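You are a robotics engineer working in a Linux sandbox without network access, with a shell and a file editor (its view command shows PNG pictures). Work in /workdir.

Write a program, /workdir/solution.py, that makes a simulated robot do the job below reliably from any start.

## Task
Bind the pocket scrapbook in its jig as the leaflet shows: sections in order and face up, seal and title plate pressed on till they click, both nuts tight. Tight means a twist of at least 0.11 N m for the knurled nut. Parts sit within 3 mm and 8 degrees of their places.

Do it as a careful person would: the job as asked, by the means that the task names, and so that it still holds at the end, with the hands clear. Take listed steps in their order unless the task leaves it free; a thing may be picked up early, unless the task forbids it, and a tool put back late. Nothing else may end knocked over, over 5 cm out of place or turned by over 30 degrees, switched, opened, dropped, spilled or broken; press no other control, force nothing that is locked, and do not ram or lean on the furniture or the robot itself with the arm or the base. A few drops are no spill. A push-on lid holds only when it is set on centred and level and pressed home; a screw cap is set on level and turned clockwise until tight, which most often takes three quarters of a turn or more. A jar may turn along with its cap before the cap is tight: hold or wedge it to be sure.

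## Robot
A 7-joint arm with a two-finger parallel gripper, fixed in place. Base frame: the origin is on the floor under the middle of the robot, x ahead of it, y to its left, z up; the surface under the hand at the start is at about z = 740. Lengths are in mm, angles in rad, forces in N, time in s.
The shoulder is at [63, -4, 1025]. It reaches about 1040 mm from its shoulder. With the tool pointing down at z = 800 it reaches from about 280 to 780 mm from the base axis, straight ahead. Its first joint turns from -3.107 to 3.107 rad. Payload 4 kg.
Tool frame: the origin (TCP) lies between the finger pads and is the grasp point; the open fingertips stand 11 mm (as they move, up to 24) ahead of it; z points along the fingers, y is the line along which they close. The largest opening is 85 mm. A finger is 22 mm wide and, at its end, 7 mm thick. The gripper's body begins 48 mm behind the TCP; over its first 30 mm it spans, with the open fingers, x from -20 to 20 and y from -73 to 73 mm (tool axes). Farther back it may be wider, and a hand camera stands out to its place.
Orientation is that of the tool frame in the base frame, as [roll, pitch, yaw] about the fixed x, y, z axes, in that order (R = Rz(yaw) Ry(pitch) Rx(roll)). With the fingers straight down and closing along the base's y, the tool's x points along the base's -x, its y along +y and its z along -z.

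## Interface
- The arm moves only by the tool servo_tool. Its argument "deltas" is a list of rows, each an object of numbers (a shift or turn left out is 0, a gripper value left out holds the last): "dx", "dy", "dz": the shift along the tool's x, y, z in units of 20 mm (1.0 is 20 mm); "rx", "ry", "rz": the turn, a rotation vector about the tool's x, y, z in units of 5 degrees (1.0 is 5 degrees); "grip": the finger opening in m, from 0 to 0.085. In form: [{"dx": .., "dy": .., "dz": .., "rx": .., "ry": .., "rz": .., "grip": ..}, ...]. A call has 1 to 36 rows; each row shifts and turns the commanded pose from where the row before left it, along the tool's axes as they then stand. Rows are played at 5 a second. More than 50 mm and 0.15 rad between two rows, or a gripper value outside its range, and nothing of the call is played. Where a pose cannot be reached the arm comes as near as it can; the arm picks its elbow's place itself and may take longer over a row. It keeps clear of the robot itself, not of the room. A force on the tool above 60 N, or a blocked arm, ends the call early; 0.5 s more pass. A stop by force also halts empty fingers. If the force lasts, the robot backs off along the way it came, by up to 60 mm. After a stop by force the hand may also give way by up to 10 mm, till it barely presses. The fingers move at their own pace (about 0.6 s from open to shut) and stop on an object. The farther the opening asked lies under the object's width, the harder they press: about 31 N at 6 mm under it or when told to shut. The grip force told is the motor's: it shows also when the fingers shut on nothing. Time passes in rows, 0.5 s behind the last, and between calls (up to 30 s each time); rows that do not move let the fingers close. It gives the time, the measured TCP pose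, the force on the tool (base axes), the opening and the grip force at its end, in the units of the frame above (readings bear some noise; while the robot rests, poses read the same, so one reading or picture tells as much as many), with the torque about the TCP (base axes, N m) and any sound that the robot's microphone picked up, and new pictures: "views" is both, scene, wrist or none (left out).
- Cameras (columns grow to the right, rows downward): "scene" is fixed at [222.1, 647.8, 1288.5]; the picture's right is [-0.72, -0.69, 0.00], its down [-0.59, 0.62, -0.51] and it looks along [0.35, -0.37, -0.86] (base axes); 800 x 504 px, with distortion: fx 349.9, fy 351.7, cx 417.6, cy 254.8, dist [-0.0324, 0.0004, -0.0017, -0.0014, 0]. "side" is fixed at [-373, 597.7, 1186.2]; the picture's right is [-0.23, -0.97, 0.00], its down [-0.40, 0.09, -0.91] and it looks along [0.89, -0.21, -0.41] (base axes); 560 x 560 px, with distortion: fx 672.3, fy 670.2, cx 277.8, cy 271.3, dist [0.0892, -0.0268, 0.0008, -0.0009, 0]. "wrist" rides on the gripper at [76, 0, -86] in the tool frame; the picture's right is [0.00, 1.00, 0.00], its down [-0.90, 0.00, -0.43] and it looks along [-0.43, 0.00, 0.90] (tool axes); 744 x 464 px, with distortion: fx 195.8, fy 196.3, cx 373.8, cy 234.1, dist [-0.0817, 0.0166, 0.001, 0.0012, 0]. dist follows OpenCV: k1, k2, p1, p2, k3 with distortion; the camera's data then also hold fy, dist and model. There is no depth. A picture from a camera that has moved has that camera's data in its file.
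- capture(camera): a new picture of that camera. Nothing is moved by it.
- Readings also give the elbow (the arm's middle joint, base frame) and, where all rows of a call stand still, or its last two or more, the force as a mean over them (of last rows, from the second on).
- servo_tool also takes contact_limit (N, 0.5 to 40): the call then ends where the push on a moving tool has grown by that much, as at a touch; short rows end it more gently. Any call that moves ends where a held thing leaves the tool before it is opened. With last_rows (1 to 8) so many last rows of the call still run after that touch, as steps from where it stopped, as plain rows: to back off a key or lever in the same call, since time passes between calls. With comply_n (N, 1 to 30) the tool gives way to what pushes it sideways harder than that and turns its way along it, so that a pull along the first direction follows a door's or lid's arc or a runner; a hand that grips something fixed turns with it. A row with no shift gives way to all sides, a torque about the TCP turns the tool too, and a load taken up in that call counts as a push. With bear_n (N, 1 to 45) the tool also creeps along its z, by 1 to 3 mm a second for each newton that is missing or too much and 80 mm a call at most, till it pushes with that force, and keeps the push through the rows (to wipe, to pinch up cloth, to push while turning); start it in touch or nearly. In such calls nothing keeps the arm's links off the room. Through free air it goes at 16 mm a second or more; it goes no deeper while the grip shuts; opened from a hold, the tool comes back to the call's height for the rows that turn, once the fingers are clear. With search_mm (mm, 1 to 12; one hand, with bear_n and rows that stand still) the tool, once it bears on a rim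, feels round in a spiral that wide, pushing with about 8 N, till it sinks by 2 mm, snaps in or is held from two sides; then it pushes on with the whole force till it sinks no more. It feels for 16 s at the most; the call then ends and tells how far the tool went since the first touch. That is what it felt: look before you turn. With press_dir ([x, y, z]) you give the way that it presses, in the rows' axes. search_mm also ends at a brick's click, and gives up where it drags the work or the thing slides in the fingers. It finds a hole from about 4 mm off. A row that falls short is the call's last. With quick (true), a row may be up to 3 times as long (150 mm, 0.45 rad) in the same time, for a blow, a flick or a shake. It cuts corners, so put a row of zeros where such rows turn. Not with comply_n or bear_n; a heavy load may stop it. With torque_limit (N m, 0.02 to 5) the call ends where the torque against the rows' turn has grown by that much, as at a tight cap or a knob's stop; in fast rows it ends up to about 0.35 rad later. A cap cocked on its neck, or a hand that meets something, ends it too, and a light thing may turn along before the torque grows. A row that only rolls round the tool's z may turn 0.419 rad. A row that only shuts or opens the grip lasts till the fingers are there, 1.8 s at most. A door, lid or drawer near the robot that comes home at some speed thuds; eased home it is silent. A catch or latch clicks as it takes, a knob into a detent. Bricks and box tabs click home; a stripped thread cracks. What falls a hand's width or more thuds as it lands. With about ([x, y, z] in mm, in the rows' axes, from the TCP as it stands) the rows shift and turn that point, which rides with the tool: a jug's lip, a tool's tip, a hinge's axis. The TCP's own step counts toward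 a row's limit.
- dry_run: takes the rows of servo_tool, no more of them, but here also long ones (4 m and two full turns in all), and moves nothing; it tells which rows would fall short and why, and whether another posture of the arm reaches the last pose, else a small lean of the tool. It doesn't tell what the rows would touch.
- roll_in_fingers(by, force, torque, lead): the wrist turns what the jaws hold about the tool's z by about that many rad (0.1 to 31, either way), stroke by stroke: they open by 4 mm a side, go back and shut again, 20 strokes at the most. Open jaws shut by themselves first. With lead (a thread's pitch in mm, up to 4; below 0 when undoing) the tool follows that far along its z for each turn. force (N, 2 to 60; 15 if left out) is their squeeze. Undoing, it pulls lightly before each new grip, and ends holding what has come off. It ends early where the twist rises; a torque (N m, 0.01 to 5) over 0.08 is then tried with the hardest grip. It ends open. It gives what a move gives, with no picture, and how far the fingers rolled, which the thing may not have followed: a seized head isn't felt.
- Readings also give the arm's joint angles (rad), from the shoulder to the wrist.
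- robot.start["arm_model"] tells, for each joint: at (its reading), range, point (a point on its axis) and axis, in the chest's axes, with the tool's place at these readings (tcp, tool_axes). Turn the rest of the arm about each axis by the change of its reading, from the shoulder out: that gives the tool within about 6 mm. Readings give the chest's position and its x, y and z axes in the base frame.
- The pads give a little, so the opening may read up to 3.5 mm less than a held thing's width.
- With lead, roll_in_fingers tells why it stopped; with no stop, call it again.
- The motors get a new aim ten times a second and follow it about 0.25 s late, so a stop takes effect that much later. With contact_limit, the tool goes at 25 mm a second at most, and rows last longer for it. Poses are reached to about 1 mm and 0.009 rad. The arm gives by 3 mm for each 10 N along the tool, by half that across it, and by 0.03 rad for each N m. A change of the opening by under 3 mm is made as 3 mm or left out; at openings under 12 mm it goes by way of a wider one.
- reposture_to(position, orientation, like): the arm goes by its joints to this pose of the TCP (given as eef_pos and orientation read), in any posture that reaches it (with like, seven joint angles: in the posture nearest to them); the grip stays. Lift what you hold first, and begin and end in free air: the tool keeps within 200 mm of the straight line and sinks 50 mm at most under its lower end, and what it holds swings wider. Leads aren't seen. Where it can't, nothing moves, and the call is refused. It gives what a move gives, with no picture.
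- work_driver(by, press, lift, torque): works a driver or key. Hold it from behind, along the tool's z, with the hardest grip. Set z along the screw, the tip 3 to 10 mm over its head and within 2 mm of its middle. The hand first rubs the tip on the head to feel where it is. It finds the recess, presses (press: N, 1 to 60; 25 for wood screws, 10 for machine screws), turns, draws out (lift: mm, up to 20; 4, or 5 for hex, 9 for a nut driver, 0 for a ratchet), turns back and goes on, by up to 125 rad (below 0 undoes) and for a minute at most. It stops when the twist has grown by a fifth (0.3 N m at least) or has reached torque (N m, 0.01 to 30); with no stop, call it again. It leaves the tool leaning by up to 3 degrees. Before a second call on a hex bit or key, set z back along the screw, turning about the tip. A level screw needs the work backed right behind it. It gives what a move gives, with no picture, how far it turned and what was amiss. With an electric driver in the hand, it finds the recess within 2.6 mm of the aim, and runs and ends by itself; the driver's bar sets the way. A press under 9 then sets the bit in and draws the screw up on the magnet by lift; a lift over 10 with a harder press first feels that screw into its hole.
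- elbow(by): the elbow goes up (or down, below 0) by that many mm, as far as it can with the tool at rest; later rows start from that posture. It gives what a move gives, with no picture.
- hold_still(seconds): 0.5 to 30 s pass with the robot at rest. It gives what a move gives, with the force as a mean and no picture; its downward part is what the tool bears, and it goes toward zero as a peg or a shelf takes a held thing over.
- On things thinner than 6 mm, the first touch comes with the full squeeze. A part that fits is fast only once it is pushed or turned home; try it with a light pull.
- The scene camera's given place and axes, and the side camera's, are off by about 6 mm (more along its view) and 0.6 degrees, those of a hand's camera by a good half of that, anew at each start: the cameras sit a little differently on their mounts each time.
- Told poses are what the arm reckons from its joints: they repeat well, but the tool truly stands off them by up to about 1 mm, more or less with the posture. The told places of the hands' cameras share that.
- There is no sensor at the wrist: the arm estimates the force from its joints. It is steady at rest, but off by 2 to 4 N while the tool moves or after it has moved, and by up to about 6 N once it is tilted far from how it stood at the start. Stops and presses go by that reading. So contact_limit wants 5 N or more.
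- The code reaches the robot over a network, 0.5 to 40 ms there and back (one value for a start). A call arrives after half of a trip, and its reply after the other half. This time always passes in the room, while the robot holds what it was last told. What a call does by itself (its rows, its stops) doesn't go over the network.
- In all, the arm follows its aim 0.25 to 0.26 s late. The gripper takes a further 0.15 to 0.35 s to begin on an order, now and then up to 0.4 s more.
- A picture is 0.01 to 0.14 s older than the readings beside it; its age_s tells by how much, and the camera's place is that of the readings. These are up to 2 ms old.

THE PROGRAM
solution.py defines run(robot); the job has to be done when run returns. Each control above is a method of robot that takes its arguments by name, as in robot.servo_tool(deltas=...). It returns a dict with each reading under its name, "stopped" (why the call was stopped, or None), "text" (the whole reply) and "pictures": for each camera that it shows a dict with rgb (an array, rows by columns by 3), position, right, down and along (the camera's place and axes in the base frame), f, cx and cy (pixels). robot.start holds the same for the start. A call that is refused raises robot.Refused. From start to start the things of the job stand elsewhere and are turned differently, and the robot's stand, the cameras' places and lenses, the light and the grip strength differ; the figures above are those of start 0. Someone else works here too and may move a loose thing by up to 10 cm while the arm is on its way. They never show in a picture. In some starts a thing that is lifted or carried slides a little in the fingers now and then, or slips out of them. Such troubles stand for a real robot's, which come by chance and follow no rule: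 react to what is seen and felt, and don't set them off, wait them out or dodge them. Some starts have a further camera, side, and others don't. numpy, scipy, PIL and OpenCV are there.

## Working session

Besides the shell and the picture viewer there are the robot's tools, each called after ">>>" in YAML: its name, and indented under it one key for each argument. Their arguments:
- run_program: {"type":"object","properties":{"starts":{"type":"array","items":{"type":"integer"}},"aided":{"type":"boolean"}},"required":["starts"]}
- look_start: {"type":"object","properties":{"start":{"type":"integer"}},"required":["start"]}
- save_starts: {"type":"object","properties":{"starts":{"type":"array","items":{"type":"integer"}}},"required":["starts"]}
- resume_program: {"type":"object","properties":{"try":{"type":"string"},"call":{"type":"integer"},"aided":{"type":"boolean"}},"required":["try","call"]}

Start 0 reads:
time_s: 0.0
eef_pos: [369.3, 275.5, 983.6]
orientation: [-3.141, 0.0, 3.14]
force: [0.0, 0.0, 0.0]
ft_torque: [0.0, 0.0, 0.0]
opening: 85.1
grip_force: 0.0
joint angles: [0.595, 0.319, -0.173, 1.688, 0.059, 1.138, 2.358]
elbow: [172.1, 68.9, 1424.8]
chest position: [-0.2, 0.2, 1024.8]
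chest axes: [[1.0, 0.0, 0.0], [0.0, 1.0, 0.0], [0.0, 0.0, 1.0]]
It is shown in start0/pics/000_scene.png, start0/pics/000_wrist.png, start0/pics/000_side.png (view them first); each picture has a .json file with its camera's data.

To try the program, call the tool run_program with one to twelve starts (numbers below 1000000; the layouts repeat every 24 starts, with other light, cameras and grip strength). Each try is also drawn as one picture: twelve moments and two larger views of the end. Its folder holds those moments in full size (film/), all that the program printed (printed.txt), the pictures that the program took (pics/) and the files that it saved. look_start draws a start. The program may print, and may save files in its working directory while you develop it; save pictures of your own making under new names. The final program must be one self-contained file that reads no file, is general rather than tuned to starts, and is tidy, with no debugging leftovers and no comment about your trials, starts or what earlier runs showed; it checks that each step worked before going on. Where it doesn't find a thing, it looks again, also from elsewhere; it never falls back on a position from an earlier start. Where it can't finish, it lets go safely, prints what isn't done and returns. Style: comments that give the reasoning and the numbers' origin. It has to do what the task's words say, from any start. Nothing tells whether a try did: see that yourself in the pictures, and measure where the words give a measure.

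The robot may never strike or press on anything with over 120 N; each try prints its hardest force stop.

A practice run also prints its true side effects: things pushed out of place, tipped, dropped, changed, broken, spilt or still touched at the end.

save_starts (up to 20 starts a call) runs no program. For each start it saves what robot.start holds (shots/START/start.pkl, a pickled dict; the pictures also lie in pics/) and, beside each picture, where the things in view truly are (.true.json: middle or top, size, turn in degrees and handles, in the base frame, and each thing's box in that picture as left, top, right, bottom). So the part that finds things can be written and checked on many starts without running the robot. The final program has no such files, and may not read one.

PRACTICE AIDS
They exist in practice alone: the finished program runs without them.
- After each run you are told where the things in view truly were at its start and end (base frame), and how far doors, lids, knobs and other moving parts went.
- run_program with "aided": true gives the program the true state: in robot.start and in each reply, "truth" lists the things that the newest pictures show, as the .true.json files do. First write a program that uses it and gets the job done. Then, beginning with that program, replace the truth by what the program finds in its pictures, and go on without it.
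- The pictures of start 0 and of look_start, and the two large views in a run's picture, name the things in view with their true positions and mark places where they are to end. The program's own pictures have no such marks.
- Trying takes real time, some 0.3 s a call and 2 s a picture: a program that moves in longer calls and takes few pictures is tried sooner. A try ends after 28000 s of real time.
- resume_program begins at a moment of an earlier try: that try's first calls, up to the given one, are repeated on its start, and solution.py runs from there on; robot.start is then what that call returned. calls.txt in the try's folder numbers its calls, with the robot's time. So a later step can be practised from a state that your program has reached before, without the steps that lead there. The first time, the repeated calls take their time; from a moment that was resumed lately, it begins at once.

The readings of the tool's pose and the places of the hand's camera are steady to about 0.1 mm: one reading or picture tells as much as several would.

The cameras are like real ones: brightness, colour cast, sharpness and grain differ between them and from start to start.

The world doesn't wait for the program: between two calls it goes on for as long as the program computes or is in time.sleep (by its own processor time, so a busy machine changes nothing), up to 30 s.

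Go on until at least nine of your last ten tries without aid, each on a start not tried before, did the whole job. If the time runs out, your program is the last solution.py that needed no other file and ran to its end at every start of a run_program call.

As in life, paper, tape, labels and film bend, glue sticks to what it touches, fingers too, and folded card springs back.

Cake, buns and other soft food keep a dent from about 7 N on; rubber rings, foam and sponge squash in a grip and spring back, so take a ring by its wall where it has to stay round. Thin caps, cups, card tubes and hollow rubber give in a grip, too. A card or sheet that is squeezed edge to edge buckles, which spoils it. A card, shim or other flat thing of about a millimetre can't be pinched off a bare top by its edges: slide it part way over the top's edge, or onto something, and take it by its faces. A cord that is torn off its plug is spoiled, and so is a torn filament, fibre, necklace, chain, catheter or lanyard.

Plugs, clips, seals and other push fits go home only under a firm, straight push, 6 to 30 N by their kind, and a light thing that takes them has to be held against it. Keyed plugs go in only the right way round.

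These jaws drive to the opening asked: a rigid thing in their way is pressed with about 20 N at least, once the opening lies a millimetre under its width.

```bash
cd /workdir; ls -laR . | head -50; cat start0/pics/*.json; nproc; free -g; python3 -V
```

```text
.:
total 16
drwxr-xr-x  4 agent agent 4096 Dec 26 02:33 .
drwxr-xr-x 22 root  root  4096 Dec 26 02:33 ..
drwxr-xr-x  2 agent agent 4096 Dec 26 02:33 pics
drwxr-xr-x  3 agent agent 4096 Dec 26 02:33 start0

./pics:
total 8
drwxr-xr-x 2 agent agent 4096 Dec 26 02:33 .
drwxr-xr-x 4 agent agent 4096 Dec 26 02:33 ..

./start0:
total 12
drwxr-xr-x 3 agent agent 4096 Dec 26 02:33 .
drwxr-xr-x 4 agent agent 4096 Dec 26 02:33 ..
drwxr-xr-x 2 agent agent 4096 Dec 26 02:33 pics

./start0/pics:
total 1600
drwxr-xr-x 2 agent agent   4096 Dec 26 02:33 .
drwxr-xr-x 3 agent agent   4096 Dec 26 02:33 ..
-rw-r--r-- 1 agent agent    277 Jan  1  1970 000_scene.json
-rw-r--r-- 1 agent agent 632307 Jan  1  1970 000_scene.png
-rw-r--r-- 1 agent agent    276 Jan  1  1970 000_side.json
-rw-r--r-- 1 agent agent 489449 Jan  1  1970 000_side.png
-rw-r--r-- 1 agent agent    270 Jan  1  1970 000_wrist.json
-rw-r--r-- 1 agent agent 487701 Jan  1  1970 000_wrist.png
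{"position": [222.1, 647.8, 1288.5], "right": [-0.7236, -0.6902, 0.0], "down": [-0.5928, 0.6215, -0.5122], "along": [0.3535, -0.3706, -0.8589], "f": 349.9, "cx": 417.6, "cy": 254.8, "fy": 351.7, "dist": [-0.0324, 0.0004, -0.0017, -0.0014, 0], "model": "radial", "age_s": 0.022}{"position": [-373.0, 597.7, 1186.2], "right": [-0.2284, -0.9736, 0.0], "down": [-0.4012, 0.0941, -0.9111], "along": [0.887, -0.2081, -0.4121], "f": 672.3, "cx": 277.8, "cy": 271.3, "fy": 670.2, "dist": [0.0892, -0.0268, 0.0008, -0.0009, 0], "model": "radial", "age_s": 0.022}{"position": [293.1, 276.2, 1069.0], "right": [0.0019, 1.0, 0.0013], "down": [0.9027, -0.0022, 0.4304], "along": [0.4304, 0.0004, -0.9027], "f": 195.8, "cx": 373.8, "cy": 234.1, "fy": 196.3, "dist": [-0.0817, 0.0166, 0.001, 0.0012, 0], "model": "radial", "age_s": 0.037}2
               total        used        free      shared  buff/cache   available
Mem:               3           0           3           0           0           3
Swap:              0           0           0
Python 3.13.15
```

View /workdir/start0/pics/000_scene.png

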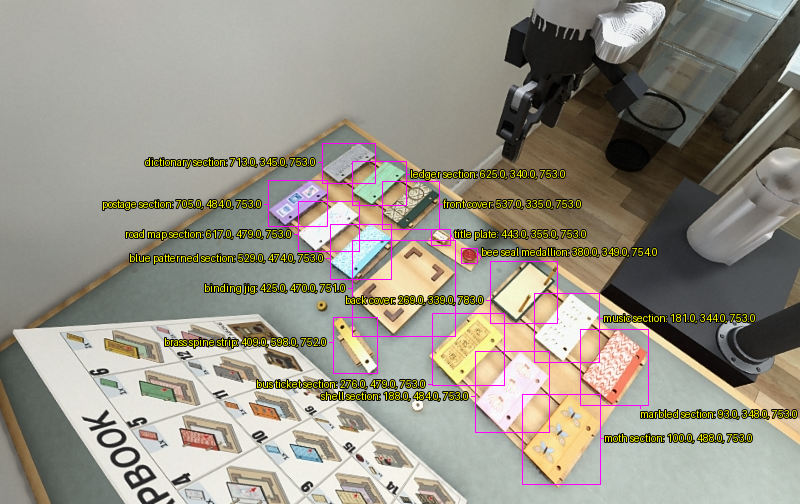

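View /workdir/start0/pics/000_wrist.png

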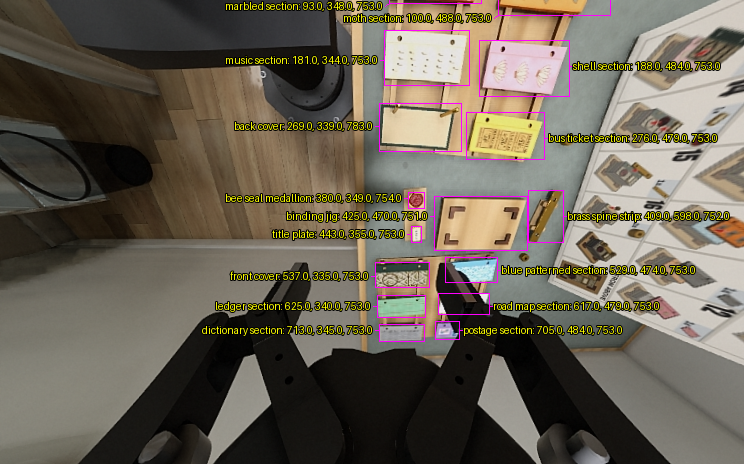

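View /workdir/start0/pics/000_side.png

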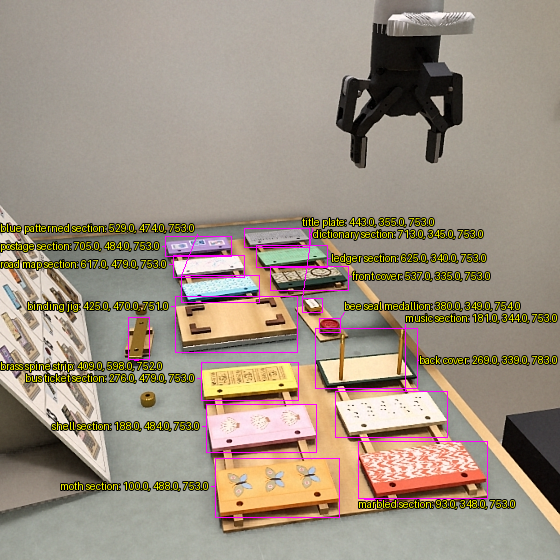

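>>> save_starts:
  starts: [0,1,2,3,4,5,6,7,8,9,10,11]

```text
shots/0: start.pkl, pics/000_scene.true.json, pics/000_wrist.true.json, pics/000_side.true.json
shots/1: start.pkl, pics/000_scene.true.json, pics/000_wrist.true.json, pics/000_side.true.json
shots/2: start.pkl, pics/000_scene.true.json, pics/000_wrist.true.json, pics/000_side.true.json
shots/3: start.pkl, pics/000_scene.true.json, pics/000_wrist.true.json, pics/000_side.true.json
shots/4: start.pkl, pics/000_scene.true.json, pics/000_wrist.true.json, pics/000_side.true.json
shots/5: start.pkl, pics/000_scene.true.json, pics/000_wrist.true.json, pics/000_side.true.json
shots/6: start.pkl, pics/000_scene.true.json, pics/000_wrist.true.json, pics/000_side.true.json
shots/7: start.pkl, pics/000_scene.true.json, pics/000_wrist.true.json, pics/000_side.true.json
shots/8: start.pkl, pics/000_scene.true.json, pics/000_wrist.true.json, pics/000_side.true.json
shots/9: start.pkl, pics/000_scene.true.json, pics/000_wrist.true.json, pics/000_side.true.json
shots/10: start.pkl, pics/000_scene.true.json, pics/000_wrist.true.json, pics/000_side.true.json
shots/11: start.pkl, pics/000_scene.true.json, pics/000_wrist.true.json, pics/000_side.true.json
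```

>>> look_start:
  start: 1

```text
time_s: 0.0
eef_pos: [280.7, 437.6, 1008.5]
orientation: [-3.141, 0.0, 3.14]
force: [0.0, 0.0, 0.0]
ft_torque: [0.0, 0.0, 0.0]
opening: 85.1
grip_force: 0.1
joint angles: [1.1, 0.461, -0.002, 1.379, 0.002, 1.302, 2.037]
elbow: [150.0, 164.0, 1402.0]
chest position: [-0.0, 0.1, 1024.8]
chest axes: [[1.0, -0.0004, 0.0], [0.0004, 1.0, 0.0], [0.0, 0.0, 1.0]]
pictures: runs/002_start1/pics/000_scene.png, runs/002_start1/pics/000_wrist.png, runs/002_start1/pics/000_side.png
```

```bash
cd /workdir; ls -R shots/0; cat shots/0/pics/000_scene.true.json; echo; python3 -c "
import pickle
d=pickle.load(open('shots/0/start.pkl','rb'))
for k,v in d.items():
    if k=='pictures':
        for c,p in v.items(): print(c,{a:(b if a!='rgb' else b.shape) for a,b in p.items()})
    else: print(k,v)
"; pip list 2>/dev/null
```

```text
shots/0:
pics
start.pkl

shots/0/pics:
000_scene.json
000_scene.png
000_scene.true.json
000_side.json
000_side.png
000_side.true.json
000_wrist.json
000_wrist.png
000_wrist.true.json
{"time_s": 0.0, "things": [{"name": "binding jig", "centre": [425.0, 470.0, 751.0], "size": [100.0, 150.0, 23.0], "yaw": 0.0, "tilt": 0, "foot_top_z": [740.0, 763.0], "box": [352, 240, 455, 336]}, {"name": "back cover", "centre": [269.0, 339.0, 783.0], "size": [56.0, 108.0, 63.0], "yaw": -3.0, "tilt": 0, "foot_top_z": [751.0, 814.0], "box": [490, 261, 557, 323]}, {"name": "road map section", "centre": [617.0, 479.0, 753.0], "size": [54.0, 106.0, 4.0], "yaw": 1.0, "tilt": 0, "foot_top_z": [751.0, 755.0], "box": [298, 201, 359, 251]}, {"name": "marbled section", "centre": [93.0, 348.0, 753.0], "size": [54.0, 106.0, 4.0], "yaw": -2.0, "tilt": 0, "foot_top_z": [751.0, 755.0], "box": [580, 329, 648, 405]}, {"name": "ledger section", "centre": [625.0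, 340.0, 753.0], "size": [54.0, 106.0, 4.0], "yaw": 5.0, "tilt": 0, "foot_top_z": [751.0, 755.0], "box": [352, 161, 406, 205]}, {"name": "bus ticket section", "centre": [276.0, 479.0, 753.0], "size": [54.0, 106.0, 4.0], "yaw": -4.0, "tilt": 0, "foot_top_z": [751.0, 755.0], "box": [432, 313, 504, 385]}, {"name": "postage section", "centre": [705.0, 484.0, 753.0], "size": [54.0, 106.0, 4.0], "yaw": 1.0, "tilt": 0, "foot_top_z": [751.0, 755.0], "box": [268, 180, 327, 226]}, {"name": "music section", "centre": [181.0, 344.0, 753.0], "size": [54.0, 106.0, 4.0], "yaw": -2.0, "tilt": 0, "foot_top_z": [751.0, 755.0], "box": [534, 293, 599, 362]}, {"name": "blue patterned section", "centre": [529.0, 474.0, 753.0], "size": [54.0, 106.0, 4.0], "yaw": 5.0, "tilt": 0, "foot_top_z": [751.0, 755.0], "box": [330, 224, 391, 279]}, {"name": "moth section", "centre": [100.0, 488.0, 753.0], "size": [54.0, 106.0, 4.0], "yaw": -4.0, "tilt": 0, "foot_top_z": [751.0, 755.0], "box": [522, 394, 600, 484]}, {"name": "dictionary section", "centre": [713.0, 345.0, 753.0], "size": [54.0, 106.0, 4.0], "yaw": 1.0, "tilt": 0, "foot_top_z": [751.0, 755.0], "box": [322, 143, 375, 183]}, {"name": "shell section", "centre": [188.0, 484.0, 753.0], "size": [54.0, 106.0, 4.0], "yaw": -2.0, "tilt": 0, "foot_top_z": [751.0, 755.0], "box": [475, 351, 549, 432]}, {"name": "front cover", "centre": [537.0, 335.0, 753.0], "size": [56.0, 108.0, 5.0], "yaw": 3.0, "tilt": 0, "foot_top_z": [751.0, 755.0], "box": [382, 181, 439, 229]}, {"name": "brass spine strip", "centre": [409.0, 598.0, 752.0], "size": [16.0, 102.0, 3.0], "yaw": 82.0, "tilt": 0, "foot_top_z": [751.0, 754.0], "box": [333, 317, 377, 373]}, {"name": "bee seal medallion", "centre": [380.0, 349.0, 754.0], "size": [28.0, 28.0, 7.0], "yaw": 5.0, "tilt": 0, "foot_top_z":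 [751.0, 758.0], "box": [461, 248, 477, 263]}, {"name": "title plate", "centre": [443.0, 355.0, 753.0], "size": [30.0, 18.0, 5.0], "yaw": 5.0, "tilt": 0, "foot_top_z": [751.0, 756.0], "box": [431, 229, 450, 245]}]}
stopped None
text time_s: 0.0
eef_pos: [369.3, 275.5, 983.6]
orientation: [-3.141, 0.0, 3.14]
force: [0.0, 0.0, 0.0]
ft_torque: [0.0, 0.0, 0.0]
opening: 85.1
grip_force: 0.0
joint angles: [0.595, 0.319, -0.173, 1.688, 0.059, 1.138, 2.358]
elbow: [172.1, 68.9, 1424.8]
chest position: [-0.2, 0.2, 1024.8]
chest axes: [[1.0, 0.0, 0.0], [0.0, 1.0, 0.0], [0.0, 0.0, 1.0]]
time_s 0.0
eef_pos [369.3, 275.5, 983.6]
orientation [-3.141, 0.0, 3.14]
force [0.0, 0.0, 0.0]
ft_torque [0.0, 0.0, 0.0]
opening 85.1
grip_force 0.0
joint angles [0.595, 0.319, -0.173, 1.688, 0.059, 1.138, 2.358]
elbow [172.1, 68.9, 1424.8]
chest position [-0.2, 0.2, 1024.8]
chest axes [[1.0, 0.0, 0.0], [0.0, 1.0, 0.0], [0.0, 0.0, 1.0]]
scene {'position': array([ 222.1,  647.8, 1288.5]), 'right': array([-0.7236, -0.6902,  0.    ]), 'down': array([-0.5928,  0.6215, -0.5122]), 'along': array([ 0.3535, -0.3706, -0.8589]), 'f': 349.9, 'cx': 417.6, 'cy': 254.8, 'fy': 351.7, 'dist': array([-0.0324,  0.0004, -0.0017, -0.0014,  0.    ]), 'model': 'radial', 'age_s': 0.022, 'rgb': (504, 800, 3)}
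wrist {'position': array([ 293.1,  276.2, 1069. ]), 'right': array([0.0019, 1.    , 0.0013]), 'down': array([ 0.9027, -0.0022,  0.4304]), 'along': array([ 4.304e-01,  4.000e-04, -9.027e-01]), 'f': 195.8, 'cx': 373.8, 'cy': 234.1, 'fy': 196.3, 'dist': array([-0.0817,  0.0166,  0.001 ,  0.0012,  0.    ]), 'model': 'radial', 'age_s': 0.037, 'rgb': (464, 744, 3)}
side {'position': array([-373. ,  597.7, 1186.2]), 'right': array([-0.2284, -0.9736,  0.    ]), 'down': array([-0.4012,  0.0941, -0.9111]), 'along': array([ 0.887 , -0.2081, -0.4121]), 'f': 672.3, 'cx': 277.8, 'cy': 271.3, 'fy': 670.2, 'dist': array([ 0.0892, -0.0268,  0.0008, -0.0009,  0.    ]), 'model': 'radial', 'age_s': 0.022, 'rgb': (560, 560, 3)}
arm_model {'at': [0.59463, 0.32009, -0.17226, 1.68843, 0.05864, 1.13795, 2.35742], 'range': [[-3.05433, 3.05433], [-2.19911, 2.19911], [-3.05433, 3.05433], [0.03491, 2.53073], [-3.05433, 3.05433], [-2.04204, 2.04204], [-3.05433, 3.05433]], 'point': [[60.0, 0.0, -128.4], [63.0, -4.5, 0.0], [121.4, 27.4, 199.7], [171.9, 69.1, 399.7], [301.6, 207.2, 312.7], [369.6, 275.2, 268.3], [369.5, 275.4, 100.8]], 'axis': [[0.0, 0.0, 1.0], [-0.5602, 0.8284, 0.0], [-0.2607, -0.1763, -0.9492], [-0.6866, 0.725, 0.0539], [-0.6434, -0.6405, 0.4193], [-0.7053, 0.7089, 0.0007], [0.0004, -0.0006, 1.0]], 'slides': [False, False, False, False, False, False, False], 'tcp': [369.4, 275.5, -41.2], 'tool_axes': [[-1.0, 0.0014, 0.0004], [0.0014, 1.0, 0.0006], [-0.0004, 0.0006, -1.0]]}
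```

View /workdir/runs/002_start1/pics/000_scene.png

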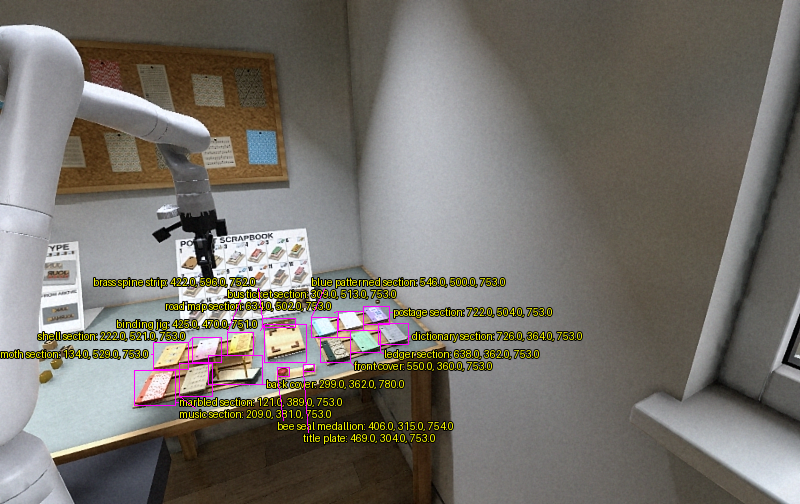

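View /workdir/runs/002_start1/pics/000_wrist.png

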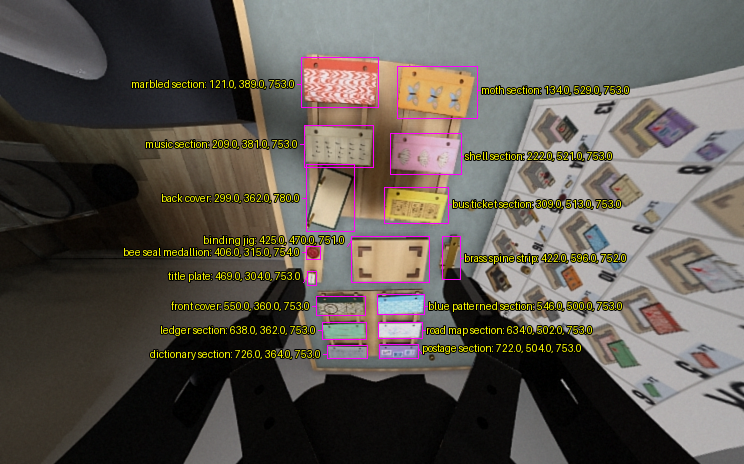

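>>> save_starts:
  starts: [12,13,14,15,16,17,18,19,20,21,22,23,24,25,26,48,49]

```text
shots/12: start.pkl, pics/000_scene.true.json, pics/000_wrist.true.json, pics/000_side.true.json
shots/13: start.pkl, pics/000_scene.true.json, pics/000_wrist.true.json, pics/000_side.true.json
shots/14: start.pkl, pics/000_scene.true.json, pics/000_wrist.true.json, pics/000_side.true.json
shots/15: start.pkl, pics/000_scene.true.json, pics/000_wrist.true.json, pics/000_side.true.json
shots/16: start.pkl, pics/000_scene.true.json, pics/000_wrist.true.json, pics/000_side.true.json
shots/17: start.pkl, pics/000_scene.true.json, pics/000_wrist.true.json, pics/000_side.true.json
shots/18: start.pkl, pics/000_scene.true.json, pics/000_wrist.true.json, pics/000_side.true.json
shots/19: start.pkl, pics/000_scene.true.json, pics/000_wrist.true.json, pics/000_side.true.json
shots/20: start.pkl, pics/000_scene.true.json, pics/000_wrist.true.json, pics/000_side.true.json
shots/21: start.pkl, pics/000_scene.true.json, pics/000_wrist.true.json, pics/000_side.true.json
shots/22: start.pkl, pics/000_scene.true.json, pics/000_wrist.true.json, pics/000_side.true.json
shots/23: start.pkl, pics/000_scene.true.json, pics/000_wrist.true.json, pics/000_side.true.json
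shots/24: start.pkl, pics/000_scene.true.json, pics/000_wrist.true.json, pics/000_side.true.json
shots/25: start.pkl, pics/000_scene.true.json, pics/000_wrist.true.json, pics/000_side.true.json
shots/26: start.pkl, pics/000_scene.true.json, pics/000_wrist.true.json, pics/000_side.true.json
shots/48: start.pkl, pics/000_scene.true.json, pics/000_wrist.true.json, pics/000_side.true.json
shots/49: start.pkl, pics/000_scene.true.json, pics/000_wrist.true.json, pics/000_side.true.json
```

```bash
cd /workdir; python3 -c "
import pickle,json,glob,os
import numpy as np
for s in sorted(int(x) for x in os.listdir('shots')):
    d=pickle.load(open(f'shots/{s}/start.pkl','rb'))
    T={}
    for f in glob.glob(f'shots/{s}/pics/*.true.json'):
        for t in json.load(open(f))['things']: T[t['name']]=t
    print('==',s,d['eef_pos'],d['orientation'],d['chest position'],list(d['pictures']),d['pictures']['wrist']['f'],d['pictures']['wrist']['rgb'].shape,d['pictures']['scene']['position'])
    print('   ','; '.join(f\"{n.replace(' section','')} {int(t['centre'][0])},{int(t['centre'][1])},{int(t['centre'][2])} y{int(t['yaw'])}\"+(f\" tilt{t['tilt']}\" if t['tilt'] else '') for n,t in sorted(T.items())))
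"; python3 -c "import cv2,scipy,numpy;print(cv2.__version__,scipy.__version__,numpy.__version__)"; python3 -c "import torch"; python3 -c "import sklearn"; python3 -c "import matplotlib"; which gcc g++ cc
```

```text
== 0 [369.3, 275.5, 983.6] [-3.141, 0.0, 3.14] [-0.2, 0.2, 1024.8] ['scene', 'wrist', 'side'] 195.8 (464, 744, 3) [ 222.1  647.8 1288.5]
    back cover 269,339,783 y-3; bee seal medallion 380,349,754 y5; binding jig 425,470,751 y0; blue patterned 529,474,753 y5; brass spine strip 409,598,752 y82; bus ticket 276,479,753 y-4; dictionary 713,345,753 y1; front cover 537,335,753 y3; ledger 625,340,753 y5; marbled 93,348,753 y-2; moth 100,488,753 y-4; music 181,344,753 y-2; postage 705,484,753 y1; road map 617,479,753 y1; shell 188,484,753 y-2; title plate 443,355,753 y5
== 1 [280.7, 437.6, 1008.5] [-3.141, 0.0, 3.14] [-0.0, 0.1, 1024.8] ['scene', 'wrist', 'side'] 195.8 (464, 744, 3) [ 402.5 -495.  1291.7]
    back cover 299,362,780 y68 tilt7; bee seal medallion 406,315,754 y-10; binding jig 425,470,751 y0; blue patterned 546,500,753 y3; brass spine strip 422,596,752 y87; bus ticket 309,513,753 y-6; dictionary 726,364,753 y-1; front cover 550,360,753 y1; ledger 638,362,753 y3; marbled 121,389,753 y-4; moth 134,529,753 y-6; music 209,381,753 y-4; postage 722,504,753 y-1; road map 634,502,753 y-1; shell 222,521,753 y-4; title plate 469,304,753 y-10
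== 2 [307.1, 341.6, 993.5] [-3.14, -0.001, -3.142] [-0.0, 0.1, 1024.9] ['scene', 'wrist', 'side'] 195.8 (464, 744, 3) [ 399.6 -644.2 1452.5]
    back cover 272,334,783 y172; bee seal medallion 396,309,754 y-13; binding jig 425,470,751 y0; blue patterned 544,520,753 y18; brass spine strip 392,591,752 y102; bus ticket 265,468,753 y-9; dictionary 752,434,753 y14; front cover 582,386,753 y16; ledger 667,410,753 y18; marbled 71,354,753 y-7; moth 90,492,753 y-9; music 158,342,753 y-7; postage 713,569,753 y14; road map 628,544,753 y14; shell 177,480,753 y-7; title plate 459,295,753 y-13
== 3 [110.6, -446.3, 1056.5] [-3.142, 0.0, 3.141] [-0.1, -0.1, 1024.9] ['scene', 'wrist', 'side'] 195.8 (464, 744, 3) [ 402.9  645.  1298.1]
    back cover 636,-208,777 y87 tilt12; bee seal medallion 321,-340,754 y-155; binding jig 385,-492,751 y-135; blue patterned 313,-628,753 y-145; brass spine strip 470,-574,752 y-35; bus ticket 545,-477,753 y-132; dictionary 89,-608,753 y-149; front cover 235,-511,753 y-147; ledger 162,-560,753 y-145; marbled 553,-252,753 y-130; moth 660,-343,753 y-132; music 496,-319,753 y-130; postage 166,-725,753 y-149; road map 239,-677,753 y-149; shell 602,-410,753 y-130; title plate 263,-367,753 y-155
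== 4 [477.1, -179.3, 1078.8] [-3.14, 0.001, -3.14] [0.2, -0.1, 1024.9] ['scene', 'wrist', 'side'] 195.8 (464, 744, 3) [ 218.8  495.2 1450.3]
    back cover 369,-242,783 y-98; bee seal medallion 336,-377,754 y-99; binding jig 470,-375,751 y-90; blue patterned 545,-529,753 y-91; brass spine strip 634,-390,752 y-9; bus ticket 507,-261,753 y-99; dictionary 397,-698,753 y-95; front cover 405,-522,753 y-93; ledger 401,-610,753 y-91; marbled 393,-68,753 y-97; moth 531,-87,753 y-99; music 381,-155,753 y-97; postage 537,-705,753 y-95; road map 541,-617,753 y-95; shell 519,-174,753 y-97; title plate 326,-440,753 y-99
== 5 [454.0, 70.8, 1069.6] [-3.141, 0.0, 3.14] [-0.1, -0.1, 1024.6] ['scene', 'wrist', 'side'] 195.8 (464, 744, 3) [ 399.9  646.1 1289.1]
    back cover 390,611,784 y-89 tilt14; bee seal medallion 318,285,754 y-2; binding jig 387,446,751 y2; blue patterned 533,484,753 y-2; brass spine strip 450,619,752 y88; bus ticket 197,522,753 y3; dictionary 699,332,753 y-6; front cover 524,344,753 y-4; ledger 612,338,753 y-2; marbled 30,371,753 y5; moth 21,511,753 y3; music 118,377,753 y5; postage 709,472,753 y-6; road map 621,478,753 y-6; shell 109,516,753 y5; title plate 382,283,753 y-2
== 6 [274.1, 369.3, 1076.0] [-3.142, -0.003, 3.14] [0.1, 0.0, 1024.8] ['scene', 'wrist', 'side'] 195.8 (464, 744, 3) [ 401.7 -495.9 1449.8]
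    back cover 261,325,783 y-17; bee seal medallion 390,292,754 y14; binding jig 425,470,751 y0; blue patterned 542,491,753 y-3; brass spine strip 420,594,752 y76; bus ticket 302,459,753 y-18; dictionary 706,337,753 y-7; front cover 531,351,753 y-5; ledger 618,344,753 y-3; marbled 93,377,753 y-16; moth 134,511,753 y-18; music 177,351,753 y-16; postage 717,476,753 y-7; road map 630,484,753 y-7; shell 218,485,753 y-16; title plate 453,308,753 y14
== 7 [232.1, 403.9, 1026.8] [3.141, 0.002, 3.138] [0.1, -0.1, 1024.7] ['scene', 'wrist', 'side'] 195.8 (464, 744, 3) [ 402.4 -494.7 1292.7]
    back cover -43,523,774 y102 tilt2; bee seal medallion 358,350,754 y9; binding jig 361,525,751 y6; blue patterned 516,513,753 y5; brass spine strip 377,655,752 y94; bus ticket 223,522,753 y-5; dictionary 699,384,753 y1; front cover 524,374,753 y3; ledger 612,379,753 y5; marbled 37,395,753 y-3; moth 47,535,753 y-5; music 125,389,753 y-3; postage 691,523,753 y1; road map 604,518,753 y1; shell 135,528,753 y-3; title plate 421,361,753 y9
== 8 [206.6, 410.7, 1056.5] [3.141, 0.0, -3.141] [-0.0, 0.0, 1024.8] ['scene', 'wrist', 'side'] 195.8 (464, 744, 3) [ 401.9 -495.8 1289.9]
    back cover 188,412,781 y-5 tilt6; bee seal medallion 314,358,754 y8; binding jig 366,510,751 y179; blue patterned 484,555,753 y8; brass spine strip 365,642,752 y70; bus ticket 232,527,753 y-9; dictionary 673,433,753 y4; front cover 498,415,753 y6; ledger 585,424,753 y8; marbled 38,414,753 y-7; moth 58,553,753 y-9; music 125,401,753 y-7; postage 659,572,753 y4; road map 571,563,753 y4; shell 145,540,753 y-7; title plate 378,368,753 y8
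== 9 [-70.1, 369.5, 1048.1] [-3.139, 0.0, 3.14] [-0.1, -0.1, 1024.9] ['scene', 'wrist', 'side'] 195.8 (464, 744, 3) [ 398.3  647.9 1448.3]
    back cover 65,493,783 y-178; bee seal medallion 225,448,754 y-16; binding jig 225,570,751 y0; blue patterned 408,595,753 y-7; brass spine strip 220,727,752 y81; bus ticket 92,615,753 y-3; dictionary 559,429,753 y-11; front cover 385,457,753 y-9; ledger 472,443,753 y-7; marbled -89,482,753 y-1; moth -83,621,753 y-3; music -1,478,753 y-1; postage 582,567,753 y-11; road map 495,581,753 y-11; shell 4,618,753 y-1; title plate 287,430,753 y-16
== 10 [513.2, 178.5, 1089.8] [-3.142, 0.0, 3.141] [0.1, 0.2, 1024.9] ['scene', 'wrist', 'side'] 195.8 (464, 744, 3) [ 401.4  646.7 1288.9]
    back cover 251,477,772 y146; bee seal medallion 429,176,754 y-37; binding jig 562,244,751 y-45; blue patterned 690,187,753 y-42; brass spine strip 693,338,752 y60; bus ticket 488,346,753 y-46; dictionary 717,-36,753 y-46; front cover 592,87,753 y-44; ledger 655,26,753 y-42; marbled 264,372,753 y-44; moth 363,471,753 y-46; music 327,310,753 y-44; postage 815,64,753 y-46; road map 753,126,753 y-46; shell 426,409,753 y-44; title plate 480,138,753 y-37
== 11 [120.8, 356.5, 1082.0] [-3.142, 0.0, -3.141] [-0.2, 0.2, 1024.7] ['scene', 'wrist', 'side'] 195.8 (464, 744, 3) [ 398.   648.  1448.4]
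    back cover 282,304,783 y152; bee seal medallion 379,333,754 y-14; binding jig 403,487,751 y178; blue patterned 565,488,753 y12; brass spine strip 437,617,752 y86; bus ticket 291,457,753 y0; dictionary 762,380,753 y8; front cover 588,350,753 y10; ledger 675,365,753 y12; marbled 116,315,753 y2; moth 115,455,753 y0; music 204,316,753 y1; postage 738,518,753 y8; road map 652,503,753 y8; shell 203,456,753 y2; title plate 441,317,753 y-14
== 12 [236.7, 411.5, 988.9] [-3.141, 0.0, -3.14] [-0.1, -0.2, 1024.9] ['scene', 'wrist', 'side'] 195.8 (464, 744, 3) [ 399.9  498.2 1447.9]
    back cover 265,263,783 y-49; bee seal medallion 387,132,754 y-59; binding jig 491,244,751 y-45; blue patterned 686,185,753 y-46; brass spine strip 608,333,752 y72; bus ticket 371,355,753 y-50; dictionary 701,-39,753 y-50; front cover 582,91,753 y-48; ledger 642,26,753 y-46; marbled 149,395,753 y-48; moth 255,487,753 y-50; music 207,329,753 y-48; postage 805,55,753 y-50; road map 745,120,753 y-50; shell 313,421,753 y-48; title plate 420,77,753 y-59
== 13 [542.7, 74.8, 980.5] [-3.142, 0.0, 3.141] [0.1, -0.0, 1024.9] ['scene', 'wrist', 'side'] 195.8 (464, 744, 3) [ 223.7  499.1 1289. ]
    back cover 417,67,783 y157; bee seal medallion 503,-15,754 y-36; binding jig 633,103,751 y-45; blue patterned 750,28,753 y-35; brass spine strip 722,186,752 y36; bus ticket 552,182,753 y-50; dictionary 807,-189,753 y-39; front cover 666,-84,753 y-37; ledger 737,-136,753 y-35; marbled 330,223,753 y-48; moth 436,315,753 y-50; music 388,157,753 y-48; postage 891,-77,753 y-39; road map 820,-24,753 y-39; shell 494,249,753 y-48; title plate 555,-53,753 y-36
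== 14 [307.1, -341.6, 1037.7] [3.14, -0.002, -3.14] [0.1, 0.0, 1024.7] ['scene', 'wrist', 'side'] 195.8 (464, 744, 3) [ 399.8  645.6 1449.7]
    back cover 581,-152,774 y-167 tilt5; bee seal medallion 281,-360,754 y-144; binding jig 385,-491,751 y-135; blue patterned 317,-599,753 y-136; brass spine strip 493,-551,752 y-31; bus ticket 474,-407,753 y-136; dictionary 93,-614,753 y-140; front cover 222,-495,753 y-138; ledger 158,-555,753 y-136; marbled 498,-184,753 y-134; moth 598,-282,753 y-136; music 436,-246,753 y-134; postage 187,-717,753 y-140; road map 252,-658,753 y-140; shell 536,-345,753 y-134; title plate 229,-397,753 y-144
== 15 [486.5, 242.0, 1060.3] [-3.141, 0.0, 3.14] [-0.1, -0.1, 1024.8] ['scene', 'wrist', 'side'] 195.8 (464, 744, 3) [ 397.3 -495.9 1450.2]
    back cover 151,423,783 y3; bee seal medallion 245,374,754 y22; binding jig 275,520,751 y0; blue patterned 446,574,753 y-6; brass spine strip 281,657,752 y99; bus ticket 143,562,753 y2; dictionary 601,411,753 y-10; front cover 426,435,753 y-8; ledger 514,423,753 y-6; marbled -24,413,753 y4; moth -32,552,753 y2; music 64,418,753 y4; postage 620,550,753 y-10; road map 533,562,753 y-10; shell 56,557,753 y4; title plate 304,398,753 y22
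== 16 [289.0, 379.1, 986.1] [-3.142, 0.0, 3.141] [0.1, -0.0, 1024.7] ['scene', 'wrist', 'side'] 195.8 (464, 744, 3) [ 397.1 -645.2 1292.2]
    back cover 161,389,783 y19; bee seal medallion 258,339,754 y-14; binding jig 325,470,751 y0; blue patterned 432,464,753 y4; brass spine strip 304,589,752 y88; bus ticket 174,512,753 y-2; dictionary 613,331,753 y0; front cover 437,324,753 y2; ledger 525,327,753 y4; marbled -4,375,753 y0; moth -2,515,753 y-2; music 84,374,753 y0; postage 608,471,753 y0; road map 520,467,753 y0; shell 86,514,753 y0; title plate 320,323,753 y-14
== 17 [209.2, 410.4, 1033.3] [3.14, 0.0, 3.14] [0.0, -0.1, 1024.8] ['scene', 'wrist', 'side'] 195.8 (464, 744, 3) [ 219.6  649.7 1447.7]
    back cover -59,454,772 y5; bee seal medallion 296,378,754 y-15; binding jig 325,520,751 y0; blue patterned 475,528,753 y4; brass spine strip 323,647,752 y87; bus ticket 204,539,753 y-2; dictionary 656,395,753 y0; front cover 480,388,753 y2; ledger 568,392,753 y4; marbled 25,402,753 y0; moth 28,542,753 y-2; music 113,401,753 y0; postage 651,535,753 y0; road map 563,532,753 y0; shell 116,541,753 y0; title plate 358,362,753 y-15
== 18 [249.2, 372.3, 1005.1] [3.141, 0.0, 3.141] [-0.1, 0.0, 1024.8] ['scene', 'wrist', 'side'] 195.8 (464, 744, 3) [  50.6  647.4 1448.2]
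    back cover 304,541,782 y-51 tilt7; bee seal medallion 357,416,754 y-41; binding jig 491,456,751 y-45; blue patterned 599,399,753 y-35; brass spine strip 583,551,752 y30; bus ticket 448,624,753 y-51; dictionary 654,181,753 y-39; front cover 514,288,753 y-37; ledger 584,235,753 y-35; marbled 227,670,753 y-49; moth 335,759,753 y-51; music 284,602,753 y-49; postage 739,292,753 y-39; road map 669,346,753 y-39; shell 391,692,753 y-49; title plate 405,374,753 y-41
== 19 [491.4, -34.9, 1025.9] [3.14, 0.002, 3.14] [-0.1, -0.1, 1024.7] ['scene', 'wrist', 'side'] 195.8 (464, 744, 3) [ 219.   646.4 1449. ]
    back cover 420,206,783 y-29; bee seal medallion 507,83,754 y-35; binding jig 622,158,751 y-31; blue patterned 747,71,753 y-44; brass spine strip 798,221,752 y47; bus ticket 517,298,753 y-43; dictionary 767,-153,753 y-48; front cover 646,-26,753 y-46; ledger 706,-90,753 y-44; marbled 292,311,753 y-41; moth 386,416,753 y-43; music 358,253,753 y-41; postage 868,-57,753 y-48; road map 808,7,753 y-48; shell 451,357,753 y-41; title plate 559,46,753 y-35
== 20 [445.1, 116.7, 1019.4] [-3.142, 0.002, 3.14] [-0.1, -0.0, 1024.7] ['scene', 'wrist', 'side'] 195.8 (464, 744, 3) [  52.1  646.9 1289. ]
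    back cover 211,329,783 y150; bee seal medallion 309,325,754 y16; binding jig 375,470,751 y0; blue patterned 497,458,753 y15; brass spine strip 430,615,752 y63; bus ticket 197,505,753 y2; dictionary 700,363,753 y11; front cover 529,322,753 y13; ledger 615,342,753 y15; marbled 28,356,753 y4; moth 21,496,753 y2; music 116,361,753 y4; postage 668,499,753 y11; road map 583,479,753 y11; shell 109,501,753 y4; title plate 371,343,753 y16
== 21 [54.4, 456.6, 1044.7] [3.14, 0.0, 3.141] [-0.1, 0.1, 1024.8] ['scene', 'wrist', 'side'] 195.8 (464, 744, 3) [  51.6  647.  1288.7]
    back cover 312,372,783 y4; bee seal medallion 412,351,754 y1; binding jig 425,470,751 y0; blue patterned 567,472,753 y3; brass spine strip 444,621,752 y61; bus ticket 295,501,753 y7; dictionary 747,337,753 y-1; front cover 571,332,753 y1; ledger 659,335,753 y3; marbled 139,339,753 y9; moth 120,477,753 y7; music 226,350,753 y9; postage 743,477,753 y-1; road map 655,475,753 y-1; shell 207,489,753 y9; title plate 476,353,753 y1
== 22 [193.3, 417.2, 1017.7] [3.141, 0.0, -3.141] [-0.1, -0.2, 1024.8] ['scene', 'wrist', 'side'] 195.8 (464, 744, 3) [ 221.2 -644.4 1292.6]
    back cover 309,362,783 y3; bee seal medallion 394,355,754 y-14; binding jig 425,470,751 y0; blue patterned 529,453,753 y2; brass spine strip 461,578,752 y91; bus ticket 302,502,753 y2; dictionary 706,314,753 y-2; front cover 530,313,753 y0; ledger 618,313,753 y2; marbled 134,353,753 y4; moth 126,493,753 y2; music 221,358,753 y4; postage 705,454,753 y-2; road map 617,453,753 y-2; shell 214,498,753 y4; title plate 456,340,753 y-14
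== 23 [446.2, 112.5, 1008.4] [3.14, 0.002, -3.14] [-0.2, -0.1, 1024.9] ['scene', 'wrist', 'side'] 195.8 (464, 744, 3) [  52.4  498.6 1288.3]
    back cover 145,513,781 y54 tilt9; bee seal medallion 231,410,754 y-49; binding jig 350,527,751 y-45; blue patterned 509,444,753 y-49; brass spine strip 435,627,752 y34; bus ticket 270,616,753 y-52; dictionary 509,219,753 y-53; front cover 400,357,753 y-51; ledger 455,288,753 y-49; marbled 51,665,753 y-50; moth 160,753,753 y-52; music 106,597,753 y-50; postage 619,306,753 y-53; road map 564,375,753 y-53; shell 215,684,753 y-50; title plate 273,362,753 y-49
== 24 [197.6, 415.1, 1030.1] [3.14, 0.0, 3.142] [0.0, -0.1, 1024.9] ['scene', 'wrist', 'side'] 195.8 (464, 744, 3) [  52.4  648.5 1288.4]
    back cover 269,339,783 y-3; bee seal medallion 380,349,754 y5; binding jig 425,470,751 y0; blue patterned 529,474,753 y5; brass spine strip 409,598,752 y82; bus ticket 276,479,753 y-4; dictionary 713,345,753 y1; front cover 537,335,753 y3; ledger 625,340,753 y5; marbled 93,348,753 y-2; moth 100,488,753 y-4; music 181,344,753 y-2; postage 705,484,753 y1; road map 617,479,753 y1; shell 188,484,753 y-2; title plate 443,355,753 y5
== 25 [251.8, 426.0, 1041.2] [-3.141, 0.002, 3.14] [0.1, -0.1, 1024.7] ['scene', 'wrist', 'side'] 195.8 (464, 744, 3) [ 396.9 -495.8 1450.9]
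    back cover 299,362,780 y68 tilt7; bee seal medallion 406,315,754 y-10; binding jig 425,470,751 y0; blue patterned 546,500,753 y3; brass spine strip 422,596,752 y87; bus ticket 309,513,753 y-6; dictionary 726,364,753 y-1; front cover 550,360,753 y1; ledger 638,362,753 y3; marbled 121,389,753 y-4; moth 134,529,753 y-6; music 209,381,753 y-4; postage 722,504,753 y-1; road map 634,502,753 y-1; shell 222,521,753 y-4; title plate 469,304,753 y-10
== 26 [422.3, 181.2, 1081.9] [3.141, 0.0, 3.142] [0.1, -0.0, 1024.7] ['scene', 'wrist', 'side'] 195.8 (464, 744, 3) [ 400.   646.1 1289.1]
    back cover 272,334,783 y172; bee seal medallion 396,309,754 y-13; binding jig 425,470,751 y0; blue patterned 544,520,753 y18; brass spine strip 392,591,752 y102; bus ticket 265,468,753 y-9; dictionary 752,434,753 y14; front cover 582,386,753 y16; ledger 667,410,753 y18; marbled 71,354,753 y-7; moth 90,492,753 y-9; music 158,342,753 y-7; postage 713,569,753 y14; road map 628,544,753 y14; shell 177,480,753 y-7; title plate 459,295,753 y-13
== 48 [160.0, 386.5, 1056.2] [3.142, 0.002, -3.141] [-0.0, 0.1, 1025.1] ['scene', 'wrist', 'side'] 195.8 (464, 744, 3) [ 401.6 -494.9 1291. ]
    back cover 269,339,783 y-3; bee seal medallion 380,349,754 y5; binding jig 425,470,751 y0; blue patterned 529,474,753 y5; brass spine strip 410,597,752 y82; bus ticket 276,479,753 y-4; dictionary 713,344,753 y1; front cover 537,334,753 y3; ledger 625,339,753 y5; marbled 93,348,753 y-2; moth 100,488,753 y-4; music 181,344,753 y-2; postage 705,484,753 y1; road map 617,479,753 y1; shell 188,484,753 y-2; title plate 444,355,753 y5
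== 49 [496.7, -11.4, 1071.7] [3.14, 0.004, 3.138] [-0.0, 0.0, 1024.6] ['scene', 'wrist', 'side'] 195.8 (464, 744, 3) [ 223.7  498.7 1284.1]
    back cover 299,362,780 y68 tilt7; bee seal medallion 406,315,754 y-10; binding jig 425,470,751 y0; blue patterned 546,500,753 y3; brass spine strip 422,596,752 y87; bus ticket 309,513,753 y-6; dictionary 726,364,753 y-1; front cover 550,360,753 y1; ledger 638,362,753 y3; marbled 121,389,753 y-4; moth 134,529,753 y-6; music 209,381,753 y-4; postage 722,504,753 y-1; road map 634,502,753 y-1; shell 222,521,753 y-4; title plate 469,304,753 y-10
4.12.0 1.16.1 2.3.5Traceback (most recent call last):
  File "<string>", line 1, in <module>
    import torch
ModuleNotFoundError: No module named 'torch'
Traceback (most recent call last):
  File "<string>", line 1, in <module>
    import sklearn
ModuleNotFoundError: No module named 'sklearn'
Traceback (most recent call last):
  File "<string>", line 1, in <module>
    import matplotlib
ModuleNotFoundError: No module named 'matplotlib'
which: no gcc in (/usr/local/sbin:/usr/local/bin:/usr/sbin:/usr/bin:/sbin:/bin)
which: no g++ in (/usr/local/sbin:/usr/local/bin:/usr/sbin:/usr/bin:/sbin:/bin)
which: no cc in (/usr/local/sbin:/usr/local/bin:/usr/sbin:/usr/bin:/sbin:/bin)
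```

```bash
cd /workdir; mkdir -p dev view; cat > dev/mont.py <<'E'
import sys,cv2,numpy as np
def mont(files,out,cols=3,w=None,labels=None):
    ims=[cv2.imread(f) if isinstance(f,str) else f for f in files]
    if w: ims=[cv2.resize(i,(w,int(i.shape[0]*w/i.shape[1])),interpolation=cv2.INTER_AREA if w<i.shape[1] else cv2.INTER_CUBIC) for i in ims]
    H=max(i.shape[0] for i in ims);W=max(i.shape[1] for i in ims)
    rows=(len(ims)+cols-1)//cols
    o=np.zeros((rows*H,cols*W,3),np.uint8)
    for k,i in enumerate(ims):
        i=i.copy()
        if labels: cv2.putText(i,str(labels[k]),(4,18),0,0.6,(0,255,255),2)
        o[k//cols*H:k//cols*H+i.shape[0],k%cols*W:k%cols*W+i.shape[1]]=i
    cv2.imwrite(out,o)
if __name__=='__main__':
    mont(sys.argv[4:],sys.argv[1],int(sys.argv[2]),int(sys.argv[3]) or None,[f.split('/')[-1][:-4] for f in sys.argv[4:]])
E
python3 -c "
import sys;sys.path.insert(0,'dev')
from mont import mont
mont([f'shots/{s}/pics/000_wrist.png' for s in range(12)],'view/a.png',3,660,range(12))
mont([f'shots/{s}/pics/000_scene.png' for s in range(12)],'view/b.png',3,660,range(12))
mont([f'shots/{s}/pics/000_side.png' for s in range(12)],'view/c.png',4,500,range(12))
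"
```

```text
(no output)
```

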